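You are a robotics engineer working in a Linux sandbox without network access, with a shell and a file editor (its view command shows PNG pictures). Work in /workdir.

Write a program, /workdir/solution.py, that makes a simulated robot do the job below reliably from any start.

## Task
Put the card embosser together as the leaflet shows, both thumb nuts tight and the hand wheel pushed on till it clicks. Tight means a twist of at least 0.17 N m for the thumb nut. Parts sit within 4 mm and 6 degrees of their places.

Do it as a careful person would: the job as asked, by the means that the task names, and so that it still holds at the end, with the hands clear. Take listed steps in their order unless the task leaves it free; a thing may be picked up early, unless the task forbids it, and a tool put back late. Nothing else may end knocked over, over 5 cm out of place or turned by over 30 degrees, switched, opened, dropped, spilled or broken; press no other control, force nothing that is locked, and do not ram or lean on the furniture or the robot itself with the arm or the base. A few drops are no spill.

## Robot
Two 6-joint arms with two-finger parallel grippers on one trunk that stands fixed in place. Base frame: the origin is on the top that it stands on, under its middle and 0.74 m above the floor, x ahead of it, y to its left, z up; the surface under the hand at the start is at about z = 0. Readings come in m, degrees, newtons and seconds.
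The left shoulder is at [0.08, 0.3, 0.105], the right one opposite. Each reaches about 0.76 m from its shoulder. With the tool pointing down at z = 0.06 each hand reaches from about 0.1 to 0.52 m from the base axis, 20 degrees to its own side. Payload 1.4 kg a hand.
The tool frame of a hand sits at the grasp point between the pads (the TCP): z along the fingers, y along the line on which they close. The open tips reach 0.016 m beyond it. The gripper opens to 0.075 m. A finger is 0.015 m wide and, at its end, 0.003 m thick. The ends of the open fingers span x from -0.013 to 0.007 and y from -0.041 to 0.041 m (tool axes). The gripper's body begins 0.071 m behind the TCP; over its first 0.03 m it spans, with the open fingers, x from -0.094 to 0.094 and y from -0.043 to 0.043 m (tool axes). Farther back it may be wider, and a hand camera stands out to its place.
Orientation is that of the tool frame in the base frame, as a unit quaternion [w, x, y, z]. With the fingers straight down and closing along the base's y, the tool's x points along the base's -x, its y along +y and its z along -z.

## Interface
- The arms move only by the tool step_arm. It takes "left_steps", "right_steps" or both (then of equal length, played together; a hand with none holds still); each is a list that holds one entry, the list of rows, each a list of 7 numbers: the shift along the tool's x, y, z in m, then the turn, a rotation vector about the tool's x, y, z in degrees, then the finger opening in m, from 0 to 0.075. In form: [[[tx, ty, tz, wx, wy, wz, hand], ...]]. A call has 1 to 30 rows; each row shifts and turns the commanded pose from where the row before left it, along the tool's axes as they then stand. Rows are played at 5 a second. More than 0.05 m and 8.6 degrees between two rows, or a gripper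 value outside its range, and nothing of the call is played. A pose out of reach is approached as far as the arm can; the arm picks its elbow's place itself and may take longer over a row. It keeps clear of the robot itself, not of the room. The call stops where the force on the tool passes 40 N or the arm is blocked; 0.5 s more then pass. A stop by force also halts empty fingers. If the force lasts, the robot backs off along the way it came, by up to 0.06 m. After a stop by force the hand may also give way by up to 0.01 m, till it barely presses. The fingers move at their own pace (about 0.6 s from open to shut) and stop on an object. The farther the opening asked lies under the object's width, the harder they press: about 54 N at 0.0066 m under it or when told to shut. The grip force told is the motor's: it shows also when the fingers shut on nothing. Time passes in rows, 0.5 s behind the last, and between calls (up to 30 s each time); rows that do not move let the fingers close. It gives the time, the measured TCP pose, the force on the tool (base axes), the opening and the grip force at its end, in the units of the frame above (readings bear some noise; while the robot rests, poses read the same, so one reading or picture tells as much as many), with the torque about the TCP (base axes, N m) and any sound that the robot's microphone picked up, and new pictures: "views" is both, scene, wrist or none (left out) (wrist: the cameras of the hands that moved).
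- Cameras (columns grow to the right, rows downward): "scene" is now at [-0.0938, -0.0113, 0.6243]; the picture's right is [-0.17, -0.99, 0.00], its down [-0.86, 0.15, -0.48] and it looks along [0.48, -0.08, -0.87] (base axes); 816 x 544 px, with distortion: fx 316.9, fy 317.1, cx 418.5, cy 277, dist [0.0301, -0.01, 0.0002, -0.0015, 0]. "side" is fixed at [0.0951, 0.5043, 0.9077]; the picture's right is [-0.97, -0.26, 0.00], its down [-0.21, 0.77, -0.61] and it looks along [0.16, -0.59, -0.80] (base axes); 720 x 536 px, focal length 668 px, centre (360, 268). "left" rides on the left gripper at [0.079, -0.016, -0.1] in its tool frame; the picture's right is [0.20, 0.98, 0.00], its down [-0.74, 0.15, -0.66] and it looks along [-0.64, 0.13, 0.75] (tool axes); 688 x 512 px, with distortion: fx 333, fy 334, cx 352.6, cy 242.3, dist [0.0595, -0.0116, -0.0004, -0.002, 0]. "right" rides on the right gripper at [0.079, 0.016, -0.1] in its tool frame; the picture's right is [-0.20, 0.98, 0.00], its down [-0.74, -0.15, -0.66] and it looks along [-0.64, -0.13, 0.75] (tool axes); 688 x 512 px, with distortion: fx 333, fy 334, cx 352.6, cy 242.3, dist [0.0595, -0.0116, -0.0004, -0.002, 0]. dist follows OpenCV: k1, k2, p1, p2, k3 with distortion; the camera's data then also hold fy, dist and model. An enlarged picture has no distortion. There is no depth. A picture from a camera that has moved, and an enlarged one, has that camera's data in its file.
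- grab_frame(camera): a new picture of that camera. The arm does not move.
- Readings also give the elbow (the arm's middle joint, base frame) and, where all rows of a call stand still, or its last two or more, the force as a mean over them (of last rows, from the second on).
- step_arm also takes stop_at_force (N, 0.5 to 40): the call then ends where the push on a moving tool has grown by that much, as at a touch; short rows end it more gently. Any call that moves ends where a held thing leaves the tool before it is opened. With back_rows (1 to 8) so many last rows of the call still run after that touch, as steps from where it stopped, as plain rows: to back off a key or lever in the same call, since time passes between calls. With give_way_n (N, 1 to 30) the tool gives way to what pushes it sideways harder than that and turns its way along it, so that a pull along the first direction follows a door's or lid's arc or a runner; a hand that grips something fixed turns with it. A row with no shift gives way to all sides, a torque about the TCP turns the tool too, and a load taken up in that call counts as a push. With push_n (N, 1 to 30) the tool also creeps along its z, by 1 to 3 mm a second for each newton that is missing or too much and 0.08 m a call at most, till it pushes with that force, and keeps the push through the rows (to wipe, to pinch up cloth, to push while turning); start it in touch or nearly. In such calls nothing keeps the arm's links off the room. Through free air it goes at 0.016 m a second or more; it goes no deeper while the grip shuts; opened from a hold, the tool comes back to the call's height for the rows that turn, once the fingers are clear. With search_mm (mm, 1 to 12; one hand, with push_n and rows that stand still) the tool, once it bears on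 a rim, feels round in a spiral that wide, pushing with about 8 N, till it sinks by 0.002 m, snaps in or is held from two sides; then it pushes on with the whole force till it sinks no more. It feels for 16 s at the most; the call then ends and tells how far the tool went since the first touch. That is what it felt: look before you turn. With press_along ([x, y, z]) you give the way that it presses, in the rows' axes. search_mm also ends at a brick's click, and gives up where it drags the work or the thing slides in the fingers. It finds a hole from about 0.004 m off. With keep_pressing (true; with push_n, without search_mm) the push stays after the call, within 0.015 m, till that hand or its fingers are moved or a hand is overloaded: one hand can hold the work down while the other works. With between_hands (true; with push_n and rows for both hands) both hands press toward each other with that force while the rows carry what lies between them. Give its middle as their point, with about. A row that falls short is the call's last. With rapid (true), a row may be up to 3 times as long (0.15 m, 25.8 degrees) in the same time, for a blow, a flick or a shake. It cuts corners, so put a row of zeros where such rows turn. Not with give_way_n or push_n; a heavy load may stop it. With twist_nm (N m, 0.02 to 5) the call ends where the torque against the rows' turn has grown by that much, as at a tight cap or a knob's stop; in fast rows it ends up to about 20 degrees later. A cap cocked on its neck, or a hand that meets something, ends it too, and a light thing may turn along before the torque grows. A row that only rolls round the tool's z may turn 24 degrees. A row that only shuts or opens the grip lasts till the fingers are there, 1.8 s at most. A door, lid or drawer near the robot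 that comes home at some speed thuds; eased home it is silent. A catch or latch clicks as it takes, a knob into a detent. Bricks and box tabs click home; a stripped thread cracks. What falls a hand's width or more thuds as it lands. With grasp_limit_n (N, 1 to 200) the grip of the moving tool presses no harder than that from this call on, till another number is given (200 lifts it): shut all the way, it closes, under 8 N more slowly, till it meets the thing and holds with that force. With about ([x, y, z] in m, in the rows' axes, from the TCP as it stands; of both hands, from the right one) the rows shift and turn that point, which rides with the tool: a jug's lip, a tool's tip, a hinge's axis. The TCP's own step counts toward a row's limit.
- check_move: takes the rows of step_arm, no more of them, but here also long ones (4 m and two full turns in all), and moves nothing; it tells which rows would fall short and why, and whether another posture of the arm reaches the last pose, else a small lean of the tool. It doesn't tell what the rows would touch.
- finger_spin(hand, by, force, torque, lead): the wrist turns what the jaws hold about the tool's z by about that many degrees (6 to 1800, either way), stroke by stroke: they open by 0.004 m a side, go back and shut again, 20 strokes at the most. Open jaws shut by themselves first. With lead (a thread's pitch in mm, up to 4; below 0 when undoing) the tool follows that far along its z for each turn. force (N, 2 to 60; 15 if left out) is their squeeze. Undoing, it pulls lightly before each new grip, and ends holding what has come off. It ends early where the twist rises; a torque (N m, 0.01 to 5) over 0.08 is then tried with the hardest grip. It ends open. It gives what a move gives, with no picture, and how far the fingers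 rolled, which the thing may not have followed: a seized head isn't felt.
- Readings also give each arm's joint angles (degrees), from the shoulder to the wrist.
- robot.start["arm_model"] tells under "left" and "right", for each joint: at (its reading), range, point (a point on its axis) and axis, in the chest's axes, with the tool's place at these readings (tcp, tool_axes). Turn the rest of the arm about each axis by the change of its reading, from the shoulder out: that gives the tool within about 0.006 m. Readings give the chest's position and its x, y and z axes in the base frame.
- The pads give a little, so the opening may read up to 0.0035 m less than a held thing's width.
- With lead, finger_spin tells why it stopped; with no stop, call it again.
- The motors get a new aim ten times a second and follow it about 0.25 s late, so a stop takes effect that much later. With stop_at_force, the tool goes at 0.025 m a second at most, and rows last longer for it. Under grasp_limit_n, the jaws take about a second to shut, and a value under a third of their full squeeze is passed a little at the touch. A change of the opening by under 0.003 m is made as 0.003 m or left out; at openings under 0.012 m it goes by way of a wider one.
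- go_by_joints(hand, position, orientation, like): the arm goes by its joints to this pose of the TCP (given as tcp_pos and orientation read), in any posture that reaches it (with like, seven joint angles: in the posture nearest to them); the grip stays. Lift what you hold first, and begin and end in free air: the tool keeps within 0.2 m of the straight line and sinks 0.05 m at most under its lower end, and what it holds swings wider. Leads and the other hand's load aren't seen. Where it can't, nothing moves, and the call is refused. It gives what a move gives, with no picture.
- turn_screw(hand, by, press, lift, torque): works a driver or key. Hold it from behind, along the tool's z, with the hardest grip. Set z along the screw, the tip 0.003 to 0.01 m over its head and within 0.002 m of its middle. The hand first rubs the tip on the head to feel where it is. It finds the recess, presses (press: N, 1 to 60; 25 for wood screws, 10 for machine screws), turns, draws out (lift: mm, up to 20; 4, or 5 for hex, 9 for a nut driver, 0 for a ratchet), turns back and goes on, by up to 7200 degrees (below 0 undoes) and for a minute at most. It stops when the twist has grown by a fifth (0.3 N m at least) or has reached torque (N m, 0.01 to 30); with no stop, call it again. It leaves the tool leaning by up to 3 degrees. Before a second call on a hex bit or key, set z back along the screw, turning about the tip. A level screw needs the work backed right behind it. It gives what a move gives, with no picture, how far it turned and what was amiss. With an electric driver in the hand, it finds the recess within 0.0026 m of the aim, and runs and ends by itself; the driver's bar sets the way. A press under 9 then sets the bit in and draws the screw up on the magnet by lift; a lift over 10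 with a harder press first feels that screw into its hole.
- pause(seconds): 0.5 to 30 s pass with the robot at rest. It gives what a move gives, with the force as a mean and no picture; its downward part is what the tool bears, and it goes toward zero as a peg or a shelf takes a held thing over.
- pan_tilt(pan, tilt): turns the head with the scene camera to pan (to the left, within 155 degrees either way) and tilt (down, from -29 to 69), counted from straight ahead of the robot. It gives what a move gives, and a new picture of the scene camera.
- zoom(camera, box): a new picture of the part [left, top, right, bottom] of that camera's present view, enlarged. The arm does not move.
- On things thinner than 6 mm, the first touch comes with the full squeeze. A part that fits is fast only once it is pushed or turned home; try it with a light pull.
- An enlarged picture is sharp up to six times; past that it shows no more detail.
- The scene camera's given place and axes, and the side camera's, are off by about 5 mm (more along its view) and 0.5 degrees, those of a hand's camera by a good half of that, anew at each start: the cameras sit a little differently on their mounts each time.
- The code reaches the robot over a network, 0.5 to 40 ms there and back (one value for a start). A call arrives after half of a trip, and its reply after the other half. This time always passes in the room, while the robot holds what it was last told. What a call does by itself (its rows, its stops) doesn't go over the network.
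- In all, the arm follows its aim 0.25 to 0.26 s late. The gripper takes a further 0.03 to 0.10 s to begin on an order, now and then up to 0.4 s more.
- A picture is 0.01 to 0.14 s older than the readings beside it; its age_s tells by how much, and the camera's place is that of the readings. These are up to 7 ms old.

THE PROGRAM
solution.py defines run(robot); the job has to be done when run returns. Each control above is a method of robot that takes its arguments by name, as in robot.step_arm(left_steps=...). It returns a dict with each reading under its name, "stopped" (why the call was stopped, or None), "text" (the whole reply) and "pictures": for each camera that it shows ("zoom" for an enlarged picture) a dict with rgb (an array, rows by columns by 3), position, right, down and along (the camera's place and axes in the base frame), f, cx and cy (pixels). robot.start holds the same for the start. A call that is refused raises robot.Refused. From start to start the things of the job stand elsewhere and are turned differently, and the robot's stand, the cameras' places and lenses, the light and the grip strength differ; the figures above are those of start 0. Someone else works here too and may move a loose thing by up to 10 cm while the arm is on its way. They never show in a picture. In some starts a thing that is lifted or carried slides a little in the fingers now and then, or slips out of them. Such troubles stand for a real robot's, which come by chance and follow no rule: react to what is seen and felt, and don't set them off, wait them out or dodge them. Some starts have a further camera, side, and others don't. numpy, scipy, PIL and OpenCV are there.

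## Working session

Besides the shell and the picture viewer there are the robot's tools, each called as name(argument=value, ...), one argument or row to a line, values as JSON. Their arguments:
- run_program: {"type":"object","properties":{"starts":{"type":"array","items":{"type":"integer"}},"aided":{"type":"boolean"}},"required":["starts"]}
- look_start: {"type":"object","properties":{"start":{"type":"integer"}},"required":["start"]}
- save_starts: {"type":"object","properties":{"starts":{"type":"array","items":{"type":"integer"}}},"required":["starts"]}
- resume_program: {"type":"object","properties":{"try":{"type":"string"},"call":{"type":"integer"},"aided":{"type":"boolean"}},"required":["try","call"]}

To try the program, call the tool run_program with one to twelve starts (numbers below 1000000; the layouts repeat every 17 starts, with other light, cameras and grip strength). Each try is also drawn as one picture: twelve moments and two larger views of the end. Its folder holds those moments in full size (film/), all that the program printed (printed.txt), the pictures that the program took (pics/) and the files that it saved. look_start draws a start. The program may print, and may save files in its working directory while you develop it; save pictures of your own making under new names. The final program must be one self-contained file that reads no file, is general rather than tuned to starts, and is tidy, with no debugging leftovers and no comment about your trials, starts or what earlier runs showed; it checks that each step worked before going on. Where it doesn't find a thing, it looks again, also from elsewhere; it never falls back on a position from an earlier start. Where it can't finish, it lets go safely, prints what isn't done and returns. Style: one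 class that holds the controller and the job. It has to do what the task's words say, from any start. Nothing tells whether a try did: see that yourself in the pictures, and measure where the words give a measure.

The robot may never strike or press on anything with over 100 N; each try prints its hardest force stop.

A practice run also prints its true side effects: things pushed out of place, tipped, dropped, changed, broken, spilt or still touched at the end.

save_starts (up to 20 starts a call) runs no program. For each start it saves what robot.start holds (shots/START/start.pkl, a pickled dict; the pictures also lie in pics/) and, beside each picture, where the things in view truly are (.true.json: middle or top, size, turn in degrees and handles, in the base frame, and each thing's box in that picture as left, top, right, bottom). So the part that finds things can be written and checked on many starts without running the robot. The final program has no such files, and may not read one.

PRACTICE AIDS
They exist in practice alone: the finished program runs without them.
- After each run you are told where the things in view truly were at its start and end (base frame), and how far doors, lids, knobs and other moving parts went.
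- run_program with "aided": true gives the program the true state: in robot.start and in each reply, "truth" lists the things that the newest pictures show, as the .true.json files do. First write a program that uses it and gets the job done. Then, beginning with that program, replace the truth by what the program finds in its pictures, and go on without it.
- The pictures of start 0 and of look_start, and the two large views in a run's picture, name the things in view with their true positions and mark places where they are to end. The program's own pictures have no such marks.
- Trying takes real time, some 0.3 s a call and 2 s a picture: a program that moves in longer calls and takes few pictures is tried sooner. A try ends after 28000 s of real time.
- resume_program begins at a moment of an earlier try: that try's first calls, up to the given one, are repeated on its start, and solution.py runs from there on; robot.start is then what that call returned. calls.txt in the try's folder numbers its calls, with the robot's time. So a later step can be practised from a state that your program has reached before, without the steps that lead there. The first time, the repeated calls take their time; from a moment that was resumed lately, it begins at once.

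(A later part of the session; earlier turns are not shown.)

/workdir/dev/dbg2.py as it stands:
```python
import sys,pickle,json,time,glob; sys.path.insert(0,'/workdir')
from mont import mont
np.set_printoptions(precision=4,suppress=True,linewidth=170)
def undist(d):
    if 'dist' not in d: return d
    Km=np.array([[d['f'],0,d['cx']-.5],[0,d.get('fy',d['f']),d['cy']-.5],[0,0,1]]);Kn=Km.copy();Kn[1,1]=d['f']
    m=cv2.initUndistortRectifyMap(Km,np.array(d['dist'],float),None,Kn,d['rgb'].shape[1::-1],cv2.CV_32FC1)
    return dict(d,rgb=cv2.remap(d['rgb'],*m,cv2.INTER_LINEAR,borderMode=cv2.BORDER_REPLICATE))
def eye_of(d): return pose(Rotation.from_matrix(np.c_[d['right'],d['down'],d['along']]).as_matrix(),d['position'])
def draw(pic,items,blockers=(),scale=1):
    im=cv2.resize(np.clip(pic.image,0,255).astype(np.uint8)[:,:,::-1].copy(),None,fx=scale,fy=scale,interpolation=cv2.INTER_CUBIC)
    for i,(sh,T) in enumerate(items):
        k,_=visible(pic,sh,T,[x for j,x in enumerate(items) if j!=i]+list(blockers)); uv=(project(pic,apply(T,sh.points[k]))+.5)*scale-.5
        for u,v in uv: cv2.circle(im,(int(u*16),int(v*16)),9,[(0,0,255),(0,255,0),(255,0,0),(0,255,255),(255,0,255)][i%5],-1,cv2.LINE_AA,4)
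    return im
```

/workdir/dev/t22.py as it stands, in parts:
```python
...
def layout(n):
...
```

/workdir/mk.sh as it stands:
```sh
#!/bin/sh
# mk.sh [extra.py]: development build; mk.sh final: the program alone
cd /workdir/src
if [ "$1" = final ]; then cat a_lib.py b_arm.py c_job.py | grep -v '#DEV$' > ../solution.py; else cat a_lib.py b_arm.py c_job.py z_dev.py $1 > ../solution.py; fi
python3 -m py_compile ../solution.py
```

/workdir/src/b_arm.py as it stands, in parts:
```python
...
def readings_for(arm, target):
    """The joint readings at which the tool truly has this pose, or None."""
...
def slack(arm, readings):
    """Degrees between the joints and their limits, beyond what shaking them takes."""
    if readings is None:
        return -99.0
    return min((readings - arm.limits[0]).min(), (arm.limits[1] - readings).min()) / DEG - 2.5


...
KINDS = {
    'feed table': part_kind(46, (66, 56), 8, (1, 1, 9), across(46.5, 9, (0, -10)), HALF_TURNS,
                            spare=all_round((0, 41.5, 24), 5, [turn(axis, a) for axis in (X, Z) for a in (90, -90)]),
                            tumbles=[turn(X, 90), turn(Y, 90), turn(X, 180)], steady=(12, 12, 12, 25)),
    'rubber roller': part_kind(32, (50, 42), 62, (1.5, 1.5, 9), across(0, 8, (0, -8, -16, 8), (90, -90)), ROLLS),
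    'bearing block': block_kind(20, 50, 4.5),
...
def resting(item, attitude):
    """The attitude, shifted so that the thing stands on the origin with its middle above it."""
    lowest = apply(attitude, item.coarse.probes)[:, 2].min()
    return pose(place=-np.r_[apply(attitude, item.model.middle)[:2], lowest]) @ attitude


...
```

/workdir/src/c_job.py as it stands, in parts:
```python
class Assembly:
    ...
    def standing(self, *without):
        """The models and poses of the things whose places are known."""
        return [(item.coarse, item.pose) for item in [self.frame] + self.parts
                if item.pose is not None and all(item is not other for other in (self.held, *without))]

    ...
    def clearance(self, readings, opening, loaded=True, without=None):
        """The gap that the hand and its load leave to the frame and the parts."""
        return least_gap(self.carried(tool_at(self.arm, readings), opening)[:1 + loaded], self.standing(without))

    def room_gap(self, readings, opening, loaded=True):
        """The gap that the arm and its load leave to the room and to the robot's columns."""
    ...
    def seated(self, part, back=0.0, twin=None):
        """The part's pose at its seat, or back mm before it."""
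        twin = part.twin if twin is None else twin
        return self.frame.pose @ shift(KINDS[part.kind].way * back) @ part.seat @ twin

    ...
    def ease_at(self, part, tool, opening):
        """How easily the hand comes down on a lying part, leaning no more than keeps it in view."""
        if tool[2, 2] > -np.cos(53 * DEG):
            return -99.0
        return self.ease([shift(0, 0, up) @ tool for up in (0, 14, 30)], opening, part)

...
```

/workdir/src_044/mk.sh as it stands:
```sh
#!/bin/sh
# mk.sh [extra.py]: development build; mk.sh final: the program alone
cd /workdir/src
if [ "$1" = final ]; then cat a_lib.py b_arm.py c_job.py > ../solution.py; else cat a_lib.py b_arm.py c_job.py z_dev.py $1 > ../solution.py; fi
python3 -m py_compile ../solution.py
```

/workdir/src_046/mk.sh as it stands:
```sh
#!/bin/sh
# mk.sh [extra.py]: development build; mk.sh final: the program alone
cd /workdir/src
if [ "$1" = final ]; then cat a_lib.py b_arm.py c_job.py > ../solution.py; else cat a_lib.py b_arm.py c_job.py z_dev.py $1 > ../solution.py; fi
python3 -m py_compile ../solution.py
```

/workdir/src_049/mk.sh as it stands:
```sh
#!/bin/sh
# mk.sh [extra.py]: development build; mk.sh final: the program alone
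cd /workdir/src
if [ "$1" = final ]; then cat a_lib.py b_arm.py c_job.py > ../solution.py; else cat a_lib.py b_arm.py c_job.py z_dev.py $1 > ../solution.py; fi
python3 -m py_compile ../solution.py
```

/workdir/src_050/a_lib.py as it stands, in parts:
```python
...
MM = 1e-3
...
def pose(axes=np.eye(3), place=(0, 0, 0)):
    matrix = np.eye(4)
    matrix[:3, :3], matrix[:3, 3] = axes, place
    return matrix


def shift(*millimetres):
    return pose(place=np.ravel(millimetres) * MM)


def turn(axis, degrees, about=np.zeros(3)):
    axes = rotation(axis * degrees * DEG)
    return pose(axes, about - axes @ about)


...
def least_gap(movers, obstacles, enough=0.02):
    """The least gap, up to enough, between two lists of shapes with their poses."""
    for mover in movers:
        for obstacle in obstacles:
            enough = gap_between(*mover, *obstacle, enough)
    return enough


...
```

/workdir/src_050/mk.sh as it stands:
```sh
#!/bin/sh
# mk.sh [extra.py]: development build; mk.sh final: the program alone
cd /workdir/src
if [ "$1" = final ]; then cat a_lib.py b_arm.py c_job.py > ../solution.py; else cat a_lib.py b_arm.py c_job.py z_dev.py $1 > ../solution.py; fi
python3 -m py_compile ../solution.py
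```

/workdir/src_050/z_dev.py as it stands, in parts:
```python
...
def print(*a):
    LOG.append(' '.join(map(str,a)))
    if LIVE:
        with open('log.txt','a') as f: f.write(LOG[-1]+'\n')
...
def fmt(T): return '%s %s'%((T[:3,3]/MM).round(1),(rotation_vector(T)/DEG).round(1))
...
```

```bash
cd /workdir/dev && cat > t83.py <<'EOF'
exec(open('t22.py').read().split("if __name__")[0])
k=8
for n in (1,3):
    j=layout(n)
    for p in j.parts[:k]: p.pose=j.seated(p);p.fitted=p.seat
    p=j.parts[k];kind=KINDS[p.kind];j.parts[9].pose=None
    p.pose=j.site@shift(-123,-206,0.3)@turn(Z,-79)@resting(p,kind.lies[1])
    print(n,fmt(p.pose),'wheel',fmt(j.parts[10].pose),least_gap([(p.coarse,p.pose)],j.standing(p),0.1))
    for g in kind.spare[:144:1]:
        t=p.pose@g.tool
        if t[2,2]<-0.6:
            r=readings_for(j.arm,t)
            print('  ',fmt(t@turn(Y,180)),'%.1f'%j.ease_at(p,t,g.spread),'slack %.1f'%slack(j.arm,r), r is not None and (j.room_gap(r,g.spread,False)/MM,j.clearance(r,g.spread,False,p)/MM))
EOF
python3 t83.py | cut -c1-150 | head -100
```

```text
1 [ 261.9 -267.7   13. ] [ 121.5   11.7 -121.5] wheel [ 340. -355.   32.] [0. 0. 1.] 0.08497800759463904
   [ 254.5 -269.1   27.7] [  -0.   -0. -169.] -61.9 slack -61.9 (np.float64(7.993377146823501), 20.0)
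   [ 253.3 -269.3   27.7] [   7.4    0.7 -168.8] -61.6 slack -61.6 (np.float64(-9.06554585968361), 20.0)
   [ 255.8 -268.9   27.7] [  -7.4   -0.7 -168.8] -62.2 slack -62.2 (np.float64(13.424360590821529), 20.0)
   [ 252.  -269.6   27.5] [  14.7    1.4 -168.4] -61.3 slack -61.3 (np.float64(-25.094963355410282), 20.0)
   [ 257.  -268.6   27.5] [ -14.7   -1.4 -168.4] -62.4 slack -62.4 (np.float64(12.830891333423708), 20.0)
   [ 250.8 -269.8   27.2] [  22.1    2.1 -167.6] -61.0 slack -61.0 (np.float64(-40.067939131234745), 20.0)
   [ 258.2 -268.4   27.2] [ -22.1   -2.1 -167.6] -62.6 slack -62.6 (np.float64(12.252990142158577), 20.0)
   [ 249.6 -270.1   26.8] [  29.4    2.8 -166.6] -60.5 slack -60.5 (np.float64(-42.39960275726552), 20.0)
   [ 259.4 -268.1   26.8] [ -29.4   -2.8 -166.6] -62.8 slack -62.8 (np.float64(11.696819785522457), 20.0)
   [ 248.4 -270.3   26.4] [  36.6    3.5 -165.2] -60.1 slack -60.1 (np.float64(-36.725489885771474), 20.0)
   [ 260.6 -267.9   26.4] [ -36.6   -3.5 -165.2] -63.0 slack -63.0 (np.float64(11.166025916317915), 20.0)
   [ 247.3 -270.5   25.8] [  43.8    4.2 -163.6] -59.5 slack -59.5 (np.float64(-36.72485216951107), 20.0)
   [ 261.7 -267.7   25.8] [ -43.8   -4.2 -163.6] -63.1 slack -63.1 (np.float64(10.664626452273692), 20.0)
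   [ 246.2 -270.7   25.1] [  51.     4.9 -161.6] -58.8 slack -58.8 (np.float64(-36.72503427600279), 20.0)
   [ 262.8 -267.5   25.1] [ -51.    -4.9 -161.6] -63.3 slack -63.3 (np.float64(10.196464557909854), 20.0)
   [ 243.5 -271.2   22.5] [  71.8    6.9 -154. ] -99.0 slack -56.0 (np.float64(-32.91364358116172), 20.0)
   [ 245.2 -270.9   24.3] [  58.     5.6 -159.3] -58.0 slack -58.0 (np.float64(-36.72481673521707), 20.0)
   [ 263.8 -267.3   24.3] [ -58.    -5.6 -159.3] -63.4 slack -63.4 (np.float64(9.765103939689828), 20.0)
   [ 265.6 -266.9   22.5] [ -71.8   -6.9 -154. ] -63.7 slack -63.7 (np.float64(0.6369377734314705), 20.0)
   [ 244.3 -271.1   23.4] [  65.     6.3 -156.8] -99.0 slack -57.1 (np.float64(-32.019952783688645), 20.0)
   [ 264.7 -267.1   23.4] [ -65.    -6.3 -156.8] -63.6 slack -63.6 (np.float64(9.373806029194439), 20.0)
   [ 254.5 -269.1   27.7] [  -0.   -0. -169.] -61.9 slack -61.9 (np.float64(7.993377146823501), 20.0)
   [ 253.3 -269.3   27.7] [   7.4    0.7 -168.8] -61.6 slack -61.6 (np.float64(-9.06554585968361), 20.0)
   [ 255.8 -268.9   27.7] [  -7.4   -0.7 -168.8] -62.2 slack -62.2 (np.float64(13.424360590905236), 20.0)
   [ 252.  -269.6   27.5] [  14.7    1.4 -168.4] -61.3 slack -61.3 (np.float64(-25.094963355410282), 20.0)
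   [ 257.  -268.6   27.5] [ -14.7   -1.4 -168.4] -62.4 slack -62.4 (np.float64(12.830891336615162), 20.0)
   [ 250.8 -269.8   27.2] [  22.1    2.1 -167.6] -61.0 slack -61.0 (np.float64(-40.067939131234745), 20.0)
   [ 258.2 -268.4   27.2] [ -22.1   -2.1 -167.6] -62.6 slack -62.6 (np.float64(12.25299014221399), 20.0)
   [ 249.6 -270.1   26.8] [  29.4    2.8 -166.6] -60.5 slack -60.5 (np.float64(-42.39960275726552), 20.0)
   [ 259.4 -268.1   26.8] [ -29.4   -2.8 -166.6] -62.8 slack -62.8 (np.float64(11.696819785824994), 20.0)
   [ 248.4 -270.3   26.4] [  36.6    3.5 -165.2] -60.1 slack -60.1 (np.float64(-36.725489885771474), 20.0)
   [ 260.6 -267.9   26.4] [ -36.6   -3.5 -165.2] -63.0 slack -63.0 (np.float64(11.166025916747824), 20.0)
   [ 247.3 -270.5   25.8] [  43.8    4.2 -163.6] -59.5 slack -59.5 (np.float64(-36.72485216951107), 20.0)
   [ 261.7 -267.7   25.8] [ -43.8   -4.2 -163.6] -63.1 slack -63.1 (np.float64(10.664626452622015), 20.0)
   [ 246.2 -270.7   25.1] [  51.     4.9 -161.6] -58.8 slack -58.8 (np.float64(-36.72503427600279), 20.0)
   [ 262.8 -267.5   25.1] [ -51.    -4.9 -161.6] -63.3 slack -63.3 (np.float64(10.19646455807372), 20.0)
   [ 243.5 -271.2   22.5] [  71.8    6.9 -154. ] -99.0 slack -56.0 (np.float64(-32.91364358116172), 20.0)
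   [ 245.2 -270.9   24.3] [  58.     5.6 -159.3] -58.0 slack -58.0 (np.float64(-36.72481673521707), 20.0)
   [ 263.8 -267.3   24.3] [ -58.    -5.6 -159.3] -63.4 slack -63.4 (np.float64(9.765103939738127), 20.0)
   [ 265.6 -266.9   22.5] [ -71.8   -6.9 -154. ] -63.7 slack -63.7 (np.float64(0.6369377734314705), 20.0)
3 [ 261.9 -267.7   13. ] [ 121.5   11.7 -121.5] wheel [ 345. -370.   32.] [ 0.  0. 10.] 0.0941792946649611
   [ 254.5 -269.1   27.7] [  -0.   -0. -169.] -61.9 slack -61.9 (np.float64(8.0899693382123), 20.0)
   [ 253.3 -269.3   27.7] [   7.4    0.7 -168.8] -61.6 slack -61.6 (np.float64(-8.968956118162952), 20.0)
   [ 255.8 -268.9   27.7] [  -7.4   -0.7 -168.8] -62.2 slack -62.2 (np.float64(13.424360735697123), 20.0)
   [ 252.  -269.6   27.5] [  14.7    1.4 -168.4] -61.3 slack -61.3 (np.float64(-24.9983808368526), 20.0)
   [ 257.  -268.6   27.5] [ -14.7   -1.4 -168.4] -62.4 slack -62.4 (np.float64(12.830878951207938), 20.0)
   [ 250.8 -269.8   27.2] [  22.1    2.1 -167.6] -60.9 slack -60.9 (np.float64(-39.97173499140094), 20.0)
   [ 258.2 -268.4   27.2] [ -22.1   -2.1 -167.6] -62.6 slack -62.6 (np.float64(12.252990314039462), 20.0)
   [ 249.6 -270.1   26.8] [  29.4    2.8 -166.6] -60.5 slack -60.5 (np.float64(-42.49619592127511), 20.0)
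   [ 259.4 -268.1   26.8] [ -29.4   -2.8 -166.6] -62.8 slack -62.8 (np.float64(11.696819873840033), 20.0)
   [ 248.4 -270.3   26.4] [  36.6    3.5 -165.2] -60.1 slack -60.1 (np.float64(-36.74458397932142), 20.0)
   [ 260.6 -267.9   26.4] [ -36.6   -3.5 -165.2] -63.0 slack -63.0 (np.float64(11.166026828099374), 20.0)
   [ 247.3 -270.5   25.8] [  43.8    4.2 -163.6] -59.5 slack -59.5 (np.float64(-36.74393310500431), 20.0)
   [ 261.7 -267.7   25.8] [ -43.8   -4.2 -163.6] -63.1 slack -63.1 (np.float64(10.66462579322233), 20.0)
   [ 246.2 -270.7   25.1] [  51.     4.9 -161.6] -58.8 slack -58.8 (np.float64(-36.74411574194849), 20.0)
   [ 262.8 -267.5   25.1] [ -51.    -4.9 -161.6] -63.3 slack -63.3 (np.float64(10.196464764893133), 20.0)
   [ 243.5 -271.2   22.5] [  71.8    6.9 -154. ] -99.0 slack -56.1 (np.float64(-32.988840890541184), 20.0)
   [ 245.2 -270.9   24.3] [  58.     5.6 -159.3] -58.1 slack -58.1 (np.float64(-36.743898652058036), 20.0)
   [ 263.8 -267.3   24.3] [ -58.    -5.6 -159.3] -63.4 slack -63.4 (np.float64(9.765104995053719), 20.0)
   [ 265.6 -266.9   22.5] [ -71.8   -6.9 -154. ] -63.7 slack -63.7 (np.float64(0.6369716852064212), 20.0)
   [ 244.3 -271.1   23.4] [  65.     6.3 -156.8] -99.0 slack -57.1 (np.float64(-32.08935740154091), 20.0)
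   [ 264.7 -267.1   23.4] [ -65.    -6.3 -156.8] -63.5 slack -63.5 (np.float64(9.373807083550735), 20.0)
   [ 254.5 -269.1   27.7] [  -0.   -0. -169.] -61.9 slack -61.9 (np.float64(8.0899693382123), 20.0)
   [ 253.3 -269.3   27.7] [   7.4    0.7 -168.8] -61.6 slack -61.6 (np.float64(-8.968956118162952), 20.0)
   [ 255.8 -268.9   27.7] [  -7.4   -0.7 -168.8] -62.2 slack -62.2 (np.float64(13.424360735779764), 20.0)
   [ 252.  -269.6   27.5] [  14.7    1.4 -168.4] -61.3 slack -61.3 (np.float64(-24.9983808368526), 20.0)
   [ 257.  -268.6   27.5] [ -14.7   -1.4 -168.4] -62.4 slack -62.4 (np.float64(12.830878954197036), 20.0)
   [ 250.8 -269.8   27.2] [  22.1    2.1 -167.6] -60.9 slack -60.9 (np.float64(-39.97173499140094), 20.0)
   [ 258.2 -268.4   27.2] [ -22.1   -2.1 -167.6] -62.6 slack -62.6 (np.float64(12.25299031405483), 20.0)
   [ 249.6 -270.1   26.8] [  29.4    2.8 -166.6] -60.5 slack -60.5 (np.float64(-42.49619592127511), 20.0)
   [ 259.4 -268.1   26.8] [ -29.4   -2.8 -166.6] -62.8 slack -62.8 (np.float64(11.696819874125309), 20.0)
   [ 248.4 -270.3   26.4] [  36.6    3.5 -165.2] -60.1 slack -60.1 (np.float64(-36.74458397932142), 20.0)
   [ 260.6 -267.9   26.4] [ -36.6   -3.5 -165.2] -63.0 slack -63.0 (np.float64(11.166026828504828), 20.0)
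   [ 247.3 -270.5   25.8] [  43.8    4.2 -163.6] -59.5 slack -59.5 (np.float64(-36.74393310500431), 20.0)
   [ 261.7 -267.7   25.8] [ -43.8   -4.2 -163.6] -63.1 slack -63.1 (np.float64(10.66462579355445), 20.0)
   [ 246.2 -270.7   25.1] [  51.     4.9 -161.6] -58.8 slack -58.8 (np.float64(-36.74411574194849), 20.0)
   [ 262.8 -267.5   25.1] [ -51.    -4.9 -161.6] -63.3 slack -63.3 (np.float64(10.1964647650559), 20.0)
   [ 243.5 -271.2   22.5] [  71.8    6.9 -154. ] -99.0 slack -56.1 (np.float64(-32.988840890541184), 20.0)
   [ 245.2 -270.9   24.3] [  58.     5.6 -159.3] -58.1 slack -58.1 (np.float64(-36.743898652058036), 20.0)
   [ 263.8 -267.3   24.3] [ -58.    -5.6 -159.3] -63.4 slack -63.4 (np.float64(9.76510499510586), 20.0)
   [ 265.6 -266.9   22.5] [ -71.8   -6.9 -154. ] -63.7 slack -63.7 (np.float64(0.6369716852064212), 20.0)
```

```bash
cd /workdir && ./mk.sh /workdir/dev/x61.py
```

```text
(no output)
```

run_program(
  starts=[142,143,144,145,146,147,148,149,150,151,152,153],
)

```text
start 142: the program ran to its end; ended at 1887 s after 700 calls; force stops 0; side effects: none; picture: runs/051_start142/film.png
truly, at the start (base frame, m): rubber roller middle [0.409, -0.317, 0.022], turned 175.0 degrees; fluted roller middle [0.471, -0.332, 0.022], turned 175.0 degrees; pressure block middle [0.236, -0.318, 0.015], turned -95.0 degrees; bearing block middle [0.279, -0.367, 0.016], turned -95.0 degrees; pressure block middle [0.232, -0.363, 0.015], turned -95.0 degrees; bridge plate middle [0.346, -0.276, 0.018], turned -95.0 degrees; feed table middle [0.259, -0.237, 0.03], turned -95.0 degrees; thumb nut middle [0.277, -0.413, 0.013], turned -95.0 degrees; thumb nut middle [0.227, -0.408, 0.013], turned -95.0 degrees; hand wheel middle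 [0.334, -0.403, 0.032], turned -5.0 degrees; parts board middle [0.36, -0.317, 0.007], turned -95.0 degrees; tie ribbon middle [0.364, 0.105, 0.001]; leaflet middle [0.634, -0.27, 0.133], turned -90.0 degrees; leaflet middle [0.634, 0.16, 0.133], turned -90.0 degrees; leaflet middle [0.634, 0.59, 0.133], turned -90.0 degrees
truly, at the end (base frame, m): rubber roller middle [0.38, -0.056, 0.046], turned 0.0 degrees; fluted roller middle [0.38, -0.063, 0.078], turned -180.0 degrees; bearing block middle [0.38, -0.005, 0.062], turned 90.0 degrees; pressure block middle [0.38, -0.005, 0.093], turned -90.0 degrees; bearing block middle [0.38, -0.125, 0.062], turned -90.0 degrees; pressure block middle [0.38, -0.125, 0.093], turned -90.0 degrees; bridge plate middle [0.379, -0.064, 0.106], turned -90.0 degrees; feed table middle [0.326, -0.065, 0.038], turned -90.0 degrees; thumb nut middle [0.363, -0.125, 0.117], turned -129.0 degrees; thumb nut middle [0.397, -0.005, 0.117], turned -24.0 degrees; hand wheel middle [0.38, 0.016, 0.046], turned 180.0 degrees; tie ribbon middle [0.364, 0.105, 0.001]; leaflet middle [0.634, 0.59, 0.133], turned -90.0 degrees; parts board middle [0.36, -0.317, 0.007], turned -95.0 degrees; leaflet middle [0.634, 0.16, 0.133], turned -90.0 degrees; leaflet middle [0.634, -0.27, 0.133], turned -90.0 degrees
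== call 700 t 1887 real 1377 end unfitted []

start 143: the program ran to its end; ended at 1715 s after 619 calls; force stops 0; side effects: none; picture: runs/051_start143/film.png
truly, at the start (base frame, m): rubber roller middle [0.406, -0.272, 0.022], turned -170.0 degrees; fluted roller middle [0.469, -0.271, 0.022], turned -170.0 degrees; bearing block middle [0.285, -0.31, 0.016], turned -80.0 degrees; pressure block middle [0.239, -0.318, 0.015], turned -80.0 degrees; bearing block middle [0.293, -0.355, 0.016], turned -80.0 degrees; pressure block middle [0.247, -0.363, 0.015], turned -80.0 degrees; bridge plate middle [0.333, -0.249, 0.018], turned -80.0 degrees; feed table middle [0.24, -0.235, 0.03], turned -80.0 degrees; thumb nut middle [0.303, -0.4, 0.013], turned -80.0 degrees; thumb nut middle [0.253, -0.408, 0.013], turned -80.0 degrees; hand wheel middle [0.355, -0.375, 0.032], turned 10.0 degrees; parts board middle [0.358, -0.285, 0.007], turned -80.0 degrees; tie ribbon middle [0.364, 0.105, 0.001]; leaflet middle [0.634, -0.27, 0.133], turned -90.0 degrees; leaflet middle [0.634, 0.16, 0.133], turned -90.0 degrees; leaflet middle [0.634, 0.59, 0.133], turned -90.0 degrees
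truly, at the end (base frame, m): rubber roller middle [0.38, -0.056, 0.046], turned -180.0 degrees; fluted roller middle [0.38, -0.067, 0.078], turned -180.0 degrees; bearing block middle [0.38, -0.125, 0.062], turned -90.0 degrees; pressure block middle [0.38, -0.005, 0.093], turned -90.0 degrees; bearing block middle [0.38, -0.005, 0.062], turned -90.0 degrees; pressure block middle [0.38, -0.125, 0.093], turned -90.0 degrees; bridge plate middle [0.38, -0.064, 0.106], turned -90.0 degrees; feed table middle [0.326, -0.066, 0.038], turned -90.0 degrees; thumb nut middle [0.397, -0.005, 0.117], turned -98.0 degrees; thumb nut middle [0.363, -0.125, 0.117], turned -115.0 degrees; hand wheel middle [0.38, 0.016, 0.046], turned -180.0 degrees; tie ribbon middle [0.364, 0.105, 0.001]; parts board middle [0.356, -0.286, 0.007], turned -80.0 degrees; leaflet middle [0.634, 0.59, 0.133], turned -90.0 degrees; leaflet middle [0.634, -0.27, 0.133], turned -90.0 degrees; leaflet middle [0.634, 0.16, 0.133], turned -90.0 degrees
== call 619 t 1715 real 1203 end unfitted []

start 144: the program ran to its end; ended at 2550 s after 918 calls; force stops 0; side effects: none; picture: runs/051_start144/film.png
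truly, at the start (base frame, m): rubber roller middle [0.391, -0.275, 0.022], turned -171.0 degrees; fluted roller middle [0.455, -0.275, 0.022], turned -171.0 degrees; bearing block middle [0.27, -0.311, 0.016], turned -81.0 degrees; pressure block middle [0.223, -0.318, 0.015], turned -81.0 degrees; bearing block middle [0.277, -0.356, 0.016], turned -81.0 degrees; pressure block middle [0.23, -0.363, 0.015], turned -81.0 degrees; bridge plate middle [0.319, -0.251, 0.018], turned -81.0 degrees; feed table middle [0.226, -0.235, 0.03], turned -81.0 degrees; thumb nut middle [0.286, -0.401, 0.013], turned -81.0 degrees; thumb nut middle [0.236, -0.409, 0.013], turned -81.0 degrees; hand wheel middle [0.339, -0.377, 0.032], turned 9.0 degrees; parts board middle [0.343, -0.288, 0.007], turned -81.0 degrees; tie ribbon middle [0.364, 0.105, 0.001]; leaflet middle [0.634, -0.27, 0.133], turned -90.0 degrees; leaflet middle [0.634, 0.16, 0.133], turned -90.0 degrees; leaflet middle [0.634, 0.59, 0.133], turned -90.0 degrees
truly, at the end (base frame, m): rubber roller middle [0.38, -0.056, 0.046], turned -180.0 degrees; fluted roller middle [0.38, -0.067, 0.078], turned -180.0 degrees; bearing block middle [0.38, -0.125, 0.062], turned -90.0 degrees; pressure block middle [0.38, -0.005, 0.093], turned -90.0 degrees; bearing block middle [0.38, -0.005, 0.062], turned -90.0 degrees; pressure block middle [0.38, -0.125, 0.093], turned -90.0 degrees; bridge plate middle [0.381, -0.065, 0.106], turned -90.0 degrees; feed table middle [0.327, -0.065, 0.038], turned -90.0 degrees; thumb nut middle [0.397, -0.005, 0.117], turned -164.0 degrees; thumb nut middle [0.363, -0.125, 0.117], turned -121.0 degrees; hand wheel middle [0.38, 0.016, 0.046], turned -180.0 degrees; tie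 ribbon middle [0.364, 0.105, 0.001]; parts board middle [0.343, -0.288, 0.007], turned -81.0 degrees; leaflet middle [0.634, 0.59, 0.133], turned -90.0 degrees; leaflet middle [0.634, 0.16, 0.133], turned -90.0 degrees; leaflet middle [0.634, -0.27, 0.133], turned -90.0 degrees
== call 918 t 2550 real 1967 end unfitted []

start 145: the program ran to its end; ended at 2868 s after 1074 calls; force stops 0; side effects: none; picture: runs/051_start145/film.png
truly, at the start (base frame, m): rubber roller middle [0.404, -0.273, 0.022], turned -180.0 degrees; fluted roller middle [0.467, -0.283, 0.022], turned -180.0 degrees; bearing block middle [0.279, -0.291, 0.016], turned -90.0 degrees; pressure block middle [0.232, -0.291, 0.015], turned -90.0 degrees; bearing block middle [0.279, -0.336, 0.016], turned -90.0 degrees; pressure block middle [0.232, -0.336, 0.015], turned -90.0 degrees; bridge plate middle [0.337, -0.239, 0.018], turned -90.0 degrees; feed table middle [0.246, -0.209, 0.03], turned -90.0 degrees; thumb nut middle [0.282, -0.382, 0.013], turned -90.0 degrees; thumb nut middle [0.232, -0.382, 0.013], turned -90.0 degrees; hand wheel middle [0.338, -0.367, 0.032], turned 0.0 degrees; parts board middle [0.355, -0.279, 0.007], turned -90.0 degrees; tie ribbon middle [0.364, 0.105, 0.001]; leaflet middle [0.634, -0.27, 0.133], turned -90.0 degrees; leaflet middle [0.634, 0.16, 0.133], turned -90.0 degrees; leaflet middle [0.634, 0.59, 0.133], turned -90.0 degrees
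truly, at the end (base frame, m): rubber roller middle [0.38, -0.056, 0.046], turned 0.0 degrees; fluted roller middle [0.38, -0.066, 0.078], turned 0.0 degrees; bearing block middle [0.38, -0.125, 0.062], turned -90.0 degrees; pressure block middle [0.38, -0.005, 0.093], turned -90.0 degrees; bearing block middle [0.323, 0.14, 0.01], turned -162.0 degrees; pressure block middle [0.38, -0.125, 0.093], turned 90.0 degrees; bridge plate middle [0.38, -0.065, 0.106], turned -91.0 degrees; feed table middle [0.326, -0.065, 0.038], turned -90.0 degrees; thumb nut middle [0.397, -0.005, 0.117], turned -118.0 degrees; thumb nut middle [0.363, -0.125, 0.117], turned -110.0 degrees; hand wheel middle [0.38, 0.016, 0.046], turned 180.0 degrees; tie ribbon middle [0.364, 0.105, 0.001]; parts board middle [0.355, -0.279, 0.007], turned -90.0 degrees; leaflet middle [0.634, 0.59, 0.133], turned -90.0 degrees; leaflet middle [0.634, 0.16, 0.133], turned -90.0 degrees; leaflet middle [0.634, -0.27, 0.133], turned -90.0 degrees
== call 1074 t 2868 real 2013 end unfitted []

start 146: the program ran to its end; ended at 2103 s after 814 calls; force stops 0; side effects: none; picture: runs/051_start146/film.png
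truly, at the start (base frame, m): rubber roller middle [0.399, -0.281, 0.022], turned -167.0 degrees; fluted roller middle [0.462, -0.277, 0.022], turned -167.0 degrees; bearing block middle [0.281, -0.327, 0.016], turned -77.0 degrees; pressure block middle [0.235, -0.338, 0.015], turned -77.0 degrees; bearing block middle [0.291, -0.371, 0.016], turned -77.0 degrees; pressure block middle [0.245, -0.382, 0.015], turned -77.0 degrees; bridge plate middle [0.325, -0.263, 0.018], turned -77.0 degrees; feed table middle [0.231, -0.255, 0.03], turned -77.0 degrees; thumb nut middle [0.304, -0.415, 0.013], turned -77.0 degrees; thumb nut middle [0.255, -0.427, 0.013], turned -77.0 degrees; hand wheel middle [0.355, -0.387, 0.032], turned 13.0 degrees; parts board middle [0.352, -0.298, 0.007], turned -77.0 degrees; tie ribbon middle [0.364, 0.105, 0.001]; leaflet middle [0.634, -0.27, 0.133], turned -90.0 degrees; leaflet middle [0.634, 0.16, 0.133], turned -90.0 degrees; leaflet middle [0.634, 0.59, 0.133], turned -90.0 degrees
truly, at the end (base frame, m): rubber roller middle [0.38, -0.056, 0.046], turned 180.0 degrees; fluted roller middle [0.38, -0.067, 0.078], turned -180.0 degrees; bearing block middle [0.38, -0.005, 0.062], turned -90.0 degrees; pressure block middle [0.38, -0.005, 0.093], turned -90.0 degrees; bearing block middle [0.38, -0.125, 0.062], turned -90.0 degrees; pressure block middle [0.38, -0.125, 0.093], turned -90.0 degrees; bridge plate middle [0.38, -0.064, 0.106], turned -90.0 degrees; feed table middle [0.326, -0.065, 0.038], turned -90.0 degrees; thumb nut middle [0.363, -0.125, 0.117], turned -128.0 degrees; thumb nut middle [0.397, -0.005, 0.117], turned -20.0 degrees; hand wheel middle [0.38, 0.016, 0.046], turned 180.0 degrees; tie ribbon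 middle [0.364, 0.105, 0.001]; parts board middle [0.352, -0.298, 0.007], turned -77.0 degrees; leaflet middle [0.634, 0.59, 0.133], turned -90.0 degrees; leaflet middle [0.634, 0.16, 0.133], turned -90.0 degrees; leaflet middle [0.634, -0.27, 0.133], turned -90.0 degrees
== call 814 t 2103 real 1546 end unfitted []

start 147: the program ran to its end; ended at 2027 s after 790 calls; force stops 0; side effects: none; picture: runs/051_start147/film.png
truly, at the start (base frame, m): rubber roller middle [0.383, -0.305, 0.022], turned 171.0 degrees; fluted roller middle [0.443, -0.325, 0.022], turned 171.0 degrees; bearing block middle [0.257, -0.301, 0.016], turned -99.0 degrees; pressure block middle [0.21, -0.294, 0.015], turned -99.0 degrees; bearing block middle [0.249, -0.346, 0.016], turned -99.0 degrees; pressure block middle [0.203, -0.338, 0.015], turned -99.0 degrees; bridge plate middle [0.322, -0.26, 0.018], turned -99.0 degrees; feed table middle [0.238, -0.215, 0.03], turned -99.0 degrees; thumb nut middle [0.244, -0.391, 0.013], turned -99.0 degrees; thumb nut middle [0.194, -0.383, 0.013], turned -99.0 degrees; hand wheel middle [0.301, -0.386, 0.032], turned -9.0 degrees; parts board middle [0.333, -0.302, 0.007], turned -99.0 degrees; tie ribbon middle [0.364, 0.105, 0.001]; leaflet middle [0.634, -0.27, 0.133], turned -90.0 degrees; leaflet middle [0.634, 0.16, 0.133], turned -90.0 degrees; leaflet middle [0.634, 0.59, 0.133], turned -90.0 degrees
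truly, at the end (base frame, m): rubber roller middle [0.38, -0.056, 0.046], turned 0.0 degrees; fluted roller middle [0.38, -0.067, 0.078], turned -180.0 degrees; bearing block middle [0.38, -0.005, 0.062], turned 90.0 degrees; pressure block middle [0.38, -0.125, 0.093], turned -90.0 degrees; bearing block middle [0.38, -0.125, 0.062], turned -90.0 degrees; pressure block middle [0.38, -0.005, 0.093], turned -90.0 degrees; bridge plate middle [0.38, -0.065, 0.106], turned -91.0 degrees; feed table middle [0.326, -0.065, 0.038], turned -90.0 degrees; thumb nut middle [0.363, -0.125, 0.117], turned -124.0 degrees; thumb nut middle [0.397, -0.005, 0.117], turned -129.0 degrees; hand wheel middle [0.38, 0.016, 0.046], turned -180.0 degrees; tie ribbon middle [0.364, 0.105, 0.001]; parts board middle [0.333, -0.302, 0.007], turned -99.0 degrees; leaflet middle [0.634, 0.59, 0.133], turned -90.0 degrees; leaflet middle [0.635, 0.16, 0.133], turned -90.0 degrees; leaflet middle [0.634, -0.27, 0.133], turned -90.0 degrees
== call 790 t 2027 real 1465 end unfitted []

start 148: the program ran to its end; ended at 2515 s after 981 calls; force stops 0; side effects: none; picture: runs/051_start148/film.png
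truly, at the start (base frame, m): rubber roller middle [0.412, -0.283, 0.022], turned 178.0 degrees; fluted roller middle [0.475, -0.295, 0.022], turned 178.0 degrees; bearing block middle [0.287, -0.295, 0.016], turned -92.0 degrees; pressure block middle [0.24, -0.293, 0.015], turned -92.0 degrees; bearing block middle [0.285, -0.339, 0.016], turned -92.0 degrees; pressure block middle [0.238, -0.338, 0.015], turned -92.0 degrees; bridge plate middle [0.347, -0.245, 0.018], turned -92.0 degrees; feed table middle [0.258, -0.211, 0.03], turned -92.0 degrees; thumb nut middle [0.285, -0.386, 0.013], turned -92.0 degrees; thumb nut middle [0.235, -0.383, 0.013], turned -92.0 degrees; hand wheel middle [0.341, -0.373, 0.032], turned -2.0 degrees; parts board middle [0.363, -0.286, 0.007], turned -92.0 degrees; tie ribbon middle [0.364, 0.105, 0.001]; leaflet middle [0.634, -0.27, 0.133], turned -90.0 degrees; leaflet middle [0.634, 0.16, 0.133], turned -90.0 degrees; leaflet middle [0.634, 0.59, 0.133], turned -90.0 degrees
truly, at the end (base frame, m): rubber roller middle [0.38, -0.054, 0.046], turned 0.0 degrees; fluted roller middle [0.38, -0.067, 0.078], turned 180.0 degrees; bearing block middle [0.38, -0.125, 0.062], turned -90.0 degrees; pressure block middle [0.38, -0.126, 0.093], turned -90.0 degrees; bearing block middle [0.38, -0.005, 0.062], turned -90.0 degrees; pressure block middle [0.38, -0.005, 0.093], turned -90.0 degrees; bridge plate middle [0.381, -0.065, 0.106], turned -90.0 degrees; feed table middle [0.326, -0.065, 0.038], turned -90.0 degrees; thumb nut middle [0.363, -0.125, 0.117], turned -113.0 degrees; thumb nut middle [0.397, -0.005, 0.117], turned 68.0 degrees; hand wheel middle [0.38, 0.018, 0.046], turned -180.0 degrees; tie ribbon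 middle [0.364, 0.105, 0.001]; parts board middle [0.364, -0.285, 0.007], turned -93.0 degrees; leaflet middle [0.634, 0.59, 0.133], turned -90.0 degrees; leaflet middle [0.634, 0.16, 0.133], turned -90.0 degrees; leaflet middle [0.634, -0.27, 0.133], turned -90.0 degrees
== call 981 t 2515 real 1859 end unfitted []

start 149: the program ran to its end; ended at 3256 s after 1197 calls; force stops 0; side effects: none; picture: runs/051_start149/film.png
truly, at the start (base frame, m): rubber roller middle [0.371, -0.221, 0.022], turned -179.0 degrees; fluted roller middle [0.434, -0.23, 0.022], turned -179.0 degrees; bearing block middle [0.246, -0.239, 0.016], turned -89.0 degrees; pressure block middle [0.199, -0.24, 0.015], turned -89.0 degrees; bearing block middle [0.247, -0.284, 0.016], turned -89.0 degrees; pressure block middle [0.2, -0.285, 0.015], turned -89.0 degrees; bridge plate middle [0.304, -0.187, 0.018], turned -89.0 degrees; feed table middle [0.213, -0.158, 0.03], turned -89.0 degrees; thumb nut middle [0.249, -0.33, 0.013], turned -89.0 degrees; thumb nut middle [0.199, -0.331, 0.013], turned -89.0 degrees; hand wheel middle [0.305, -0.315, 0.032], turned 1.0 degrees; parts board middle [0.322, -0.226, 0.007], turned -89.0 degrees; leaflet middle [0.584, -0.22, 0.133], turned -90.0 degrees; tie ribbon middle [0.314, 0.155, 0.001]; leaflet middle [0.584, 0.21, 0.133], turned -90.0 degrees; leaflet middle [0.584, 0.64, 0.133], turned -90.0 degrees
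truly, at the end (base frame, m): rubber roller middle [0.33, -0.006, 0.046], turned 0.0 degrees; fluted roller middle [0.33, -0.017, 0.078], turned -180.0 degrees; bearing block middle [0.33, -0.075, 0.062], turned -90.0 degrees; pressure block middle [0.33, -0.075, 0.093], turned -90.0 degrees; bearing block middle [0.33, 0.045, 0.062], turned -90.0 degrees; pressure block middle [0.33, 0.045, 0.093], turned 90.0 degrees; bridge plate middle [0.33, -0.014, 0.106], turned -90.0 degrees; feed table middle [0.276, -0.015, 0.038], turned -90.0 degrees; thumb nut middle [0.313, -0.075, 0.117], turned -138.0 degrees; thumb nut middle [0.347, 0.045, 0.117], turned -16.0 degrees; hand wheel middle [0.191, -0.077, 0.026], turned 40.0 degrees; tie ribbon middle [0.314, 0.155, 0.001]; leaflet middle [0.584, 0.21, 0.133], turned -90.0 degrees; parts board middle [0.322, -0.225, 0.007], turned -89.0 degrees; leaflet middle [0.584, 0.64, 0.133], turned -90.0 degrees; leaflet middle [0.584, -0.22, 0.133], turned -90.0 degrees
== call 1197 t 3256 real 2376 end unfitted ['hand wheel']

start 150: the program ran to its end; ended at 2515 s after 869 calls; force stops 0; side effects: none; picture: runs/051_start150/film.png
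truly, at the start (base frame, m): rubber roller middle [0.37, -0.283, 0.022], turned -179.0 degrees; fluted roller middle [0.433, -0.291, 0.022], turned -179.0 degrees; bearing block middle [0.245, -0.303, 0.016], turned -89.0 degrees; pressure block middle [0.198, -0.304, 0.015], turned -89.0 degrees; bearing block middle [0.246, -0.348, 0.016], turned -89.0 degrees; pressure block middle [0.199, -0.349, 0.015], turned -89.0 degrees; bridge plate middle [0.302, -0.249, 0.018], turned -89.0 degrees; feed table middle [0.211, -0.222, 0.03], turned -89.0 degrees; thumb nut middle [0.249, -0.394, 0.013], turned -89.0 degrees; thumb nut middle [0.199, -0.395, 0.013], turned -89.0 degrees; hand wheel middle [0.305, -0.377, 0.032], turned 1.0 degrees; parts board middle [0.321, -0.289, 0.007], turned -89.0 degrees; leaflet middle [0.584, -0.22, 0.133], turned -90.0 degrees; tie ribbon middle [0.314, 0.155, 0.001]; leaflet middle [0.584, 0.21, 0.133], turned -90.0 degrees; leaflet middle [0.584, 0.64, 0.133], turned -90.0 degrees
truly, at the end (base frame, m): rubber roller middle [0.33, -0.005, 0.046], turned 0.0 degrees; fluted roller middle [0.33, -0.014, 0.078], turned -180.0 degrees; bearing block middle [0.33, -0.075, 0.062], turned -90.0 degrees; pressure block middle [0.33, 0.045, 0.093], turned 90.0 degrees; bearing block middle [0.33, 0.045, 0.062], turned 90.0 degrees; pressure block middle [0.33, -0.075, 0.093], turned -90.0 degrees; bridge plate middle [0.33, -0.015, 0.106], turned -91.0 degrees; feed table middle [0.276, -0.015, 0.038], turned -90.0 degrees; thumb nut middle [0.096, -0.19, 0.012], turned -161.0 degrees; thumb nut middle [0.313, -0.075, 0.117], turned -179.0 degrees; hand wheel middle [0.305, -0.381, 0.032], turned -2.0 degrees; tie ribbon middle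 [0.314, 0.155, 0.001]; leaflet middle [0.584, 0.21, 0.133], turned -90.0 degrees; leaflet middle [0.584, 0.64, 0.133], turned -90.0 degrees; parts board middle [0.321, -0.289, 0.007], turned -89.0 degrees; leaflet middle [0.584, -0.22, 0.133], turned -90.0 degrees
== call 869 t 2515 real 2240 end unfitted ['thumb nut', 'hand wheel']

start 151: the program ran to its end; ended at 2271 s after 851 calls; force stops 0; side effects: none; picture: runs/051_start151/film.png
truly, at the start (base frame, m): rubber roller middle [0.406, -0.321, 0.022], turned 179.0 degrees; fluted roller middle [0.468, -0.331, 0.022], turned 179.0 degrees; bearing block middle [0.28, -0.336, 0.016], turned -91.0 degrees; pressure block middle [0.233, -0.335, 0.015], turned -91.0 degrees; bearing block middle [0.28, -0.381, 0.016], turned -91.0 degrees; pressure block middle [0.233, -0.38, 0.015], turned -91.0 degrees; bridge plate middle [0.339, -0.285, 0.018], turned -91.0 degrees; feed table middle [0.249, -0.254, 0.03], turned -91.0 degrees; thumb nut middle [0.281, -0.427, 0.013], turned -91.0 degrees; thumb nut middle [0.231, -0.426, 0.013], turned -91.0 degrees; hand wheel middle [0.337, -0.413, 0.032], turned -1.0 degrees; parts board middle [0.356, -0.325, 0.007], turned -91.0 degrees; tie ribbon middle [0.364, 0.105, 0.001]; leaflet middle [0.634, -0.27, 0.133], turned -90.0 degrees; leaflet middle [0.634, 0.16, 0.133], turned -90.0 degrees; leaflet middle [0.634, 0.59, 0.133], turned -90.0 degrees
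truly, at the end (base frame, m): rubber roller middle [0.38, -0.056, 0.046], turned 0.0 degrees; fluted roller middle [0.38, -0.066, 0.078], turned -180.0 degrees; bearing block middle [0.38, -0.125, 0.062], turned -90.0 degrees; pressure block middle [0.38, -0.005, 0.093], turned -90.0 degrees; bearing block middle [0.38, -0.005, 0.062], turned 90.0 degrees; pressure block middle [0.38, -0.125, 0.093], turned -90.0 degrees; bridge plate middle [0.38, -0.065, 0.106], turned -90.0 degrees; feed table middle [0.326, -0.065, 0.038], turned -90.0 degrees; thumb nut middle [0.397, -0.005, 0.117], turned 159.0 degrees; thumb nut middle [0.363, -0.125, 0.117], turned 149.0 degrees; hand wheel middle [0.38, 0.016, 0.046], turned -180.0 degrees; tie ribbon middle [0.364, 0.105, 0.001]; leaflet middle [0.634, 0.59, 0.133], turned -90.0 degrees; parts board middle [0.356, -0.325, 0.007], turned -91.0 degrees; leaflet middle [0.634, 0.16, 0.133], turned -90.0 degrees; leaflet middle [0.634, -0.27, 0.133], turned -90.0 degrees
== call 851 t 2271 real 1696 end unfitted []

start 152: the program ran to its end; ended at 1715 s after 638 calls; force stops 0; side effects: none; picture: runs/051_start152/film.png
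truly, at the start (base frame, m): rubber roller middle [0.413, -0.316, 0.022], turned -179.0 degrees; fluted roller middle [0.476, -0.325, 0.022], turned -179.0 degrees; bearing block middle [0.288, -0.335, 0.016], turned -89.0 degrees; pressure block middle [0.241, -0.336, 0.015], turned -89.0 degrees; bearing block middle [0.289, -0.38, 0.016], turned -89.0 degrees; pressure block middle [0.242, -0.381, 0.015], turned -89.0 degrees; bridge plate middle [0.345, -0.282, 0.018], turned -89.0 degrees; feed table middle [0.255, -0.254, 0.03], turned -89.0 degrees; thumb nut middle [0.291, -0.426, 0.013], turned -89.0 degrees; thumb nut middle [0.241, -0.427, 0.013], turned -89.0 degrees; hand wheel middle [0.347, -0.41, 0.032], turned 1.0 degrees; parts board middle [0.364, -0.322, 0.007], turned -89.0 degrees; tie ribbon middle [0.364, 0.105, 0.001]; leaflet middle [0.634, -0.27, 0.133], turned -90.0 degrees; leaflet middle [0.634, 0.16, 0.133], turned -90.0 degrees; leaflet middle [0.634, 0.59, 0.133], turned -90.0 degrees
truly, at the end (base frame, m): rubber roller middle [0.38, -0.055, 0.046], turned 180.0 degrees; fluted roller middle [0.38, -0.065, 0.078], turned -180.0 degrees; bearing block middle [0.38, -0.125, 0.062], turned -90.0 degrees; pressure block middle [0.38, -0.005, 0.093], turned 90.0 degrees; bearing block middle [0.38, -0.005, 0.062], turned -90.0 degrees; pressure block middle [0.38, -0.125, 0.093], turned -90.0 degrees; bridge plate middle [0.381, -0.064, 0.106], turned -90.0 degrees; feed table middle [0.325, -0.065, 0.038], turned -90.0 degrees; thumb nut middle [0.397, -0.005, 0.117], turned -45.0 degrees; thumb nut middle [0.363, -0.125, 0.117], turned 153.0 degrees; hand wheel middle [0.38, 0.018, 0.046], turned 180.0 degrees; tie ribbon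 middle [0.364, 0.105, 0.001]; leaflet middle [0.634, 0.59, 0.133], turned -90.0 degrees; parts board middle [0.364, -0.322, 0.007], turned -89.0 degrees; leaflet middle [0.634, 0.16, 0.133], turned -90.0 degrees; leaflet middle [0.634, -0.27, 0.133], turned -90.0 degrees
== call 638 t 1715 real 1250 end unfitted []

start 153: the program ran to its end; ended at 1782 s after 662 calls; force stops 0; side effects: none; picture: runs/051_start153/film.png
truly, at the start (base frame, m): rubber roller middle [0.409, -0.305, 0.022], turned 172.0 degrees; fluted roller middle [0.47, -0.324, 0.022], turned 172.0 degrees; bearing block middle [0.282, -0.304, 0.016], turned -98.0 degrees; pressure block middle [0.236, -0.297, 0.015], turned -98.0 degrees; bearing block middle [0.276, -0.348, 0.016], turned -98.0 degrees; pressure block middle [0.229, -0.341, 0.015], turned -98.0 degrees; bridge plate middle [0.347, -0.261, 0.018], turned -98.0 degrees; feed table middle [0.263, -0.218, 0.03], turned -98.0 degrees; thumb nut middle [0.271, -0.394, 0.013], turned -98.0 degrees; thumb nut middle [0.222, -0.387, 0.013], turned -98.0 degrees; hand wheel middle [0.329, -0.387, 0.032], turned -8.0 degrees; parts board middle [0.359, -0.303, 0.007], turned -98.0 degrees; tie ribbon middle [0.364, 0.105, 0.001]; leaflet middle [0.634, -0.27, 0.133], turned -90.0 degrees; leaflet middle [0.634, 0.16, 0.133], turned -90.0 degrees; leaflet middle [0.634, 0.59, 0.133], turned -90.0 degrees
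truly, at the end (base frame, m): rubber roller middle [0.38, -0.056, 0.046], turned 0.0 degrees; fluted roller middle [0.38, -0.067, 0.078], turned -180.0 degrees; bearing block middle [0.38, -0.125, 0.062], turned -90.0 degrees; pressure block middle [0.38, -0.125, 0.093], turned -90.0 degrees; bearing block middle [0.38, -0.005, 0.062], turned -90.0 degrees; pressure block middle [0.38, -0.005, 0.093], turned -90.0 degrees; bridge plate middle [0.38, -0.065, 0.106], turned -91.0 degrees; feed table middle [0.326, -0.065, 0.038], turned -90.0 degrees; thumb nut middle [0.363, -0.125, 0.117], turned -121.0 degrees; thumb nut middle [0.397, -0.005, 0.117], turned 172.0 degrees; hand wheel middle [0.38, 0.016, 0.046], turned -180.0 degrees; tie ribbon middle [0.364, 0.105, 0.001]; parts board middle [0.359, -0.302, 0.007], turned -98.0 degrees; leaflet middle [0.634, 0.59, 0.133], turned -90.0 degrees; leaflet middle [0.634, 0.16, 0.133], turned -90.0 degrees; leaflet middle [0.634, -0.27, 0.133], turned -90.0 degrees
== call 662 t 1782 real 1249 end unfitted []
```

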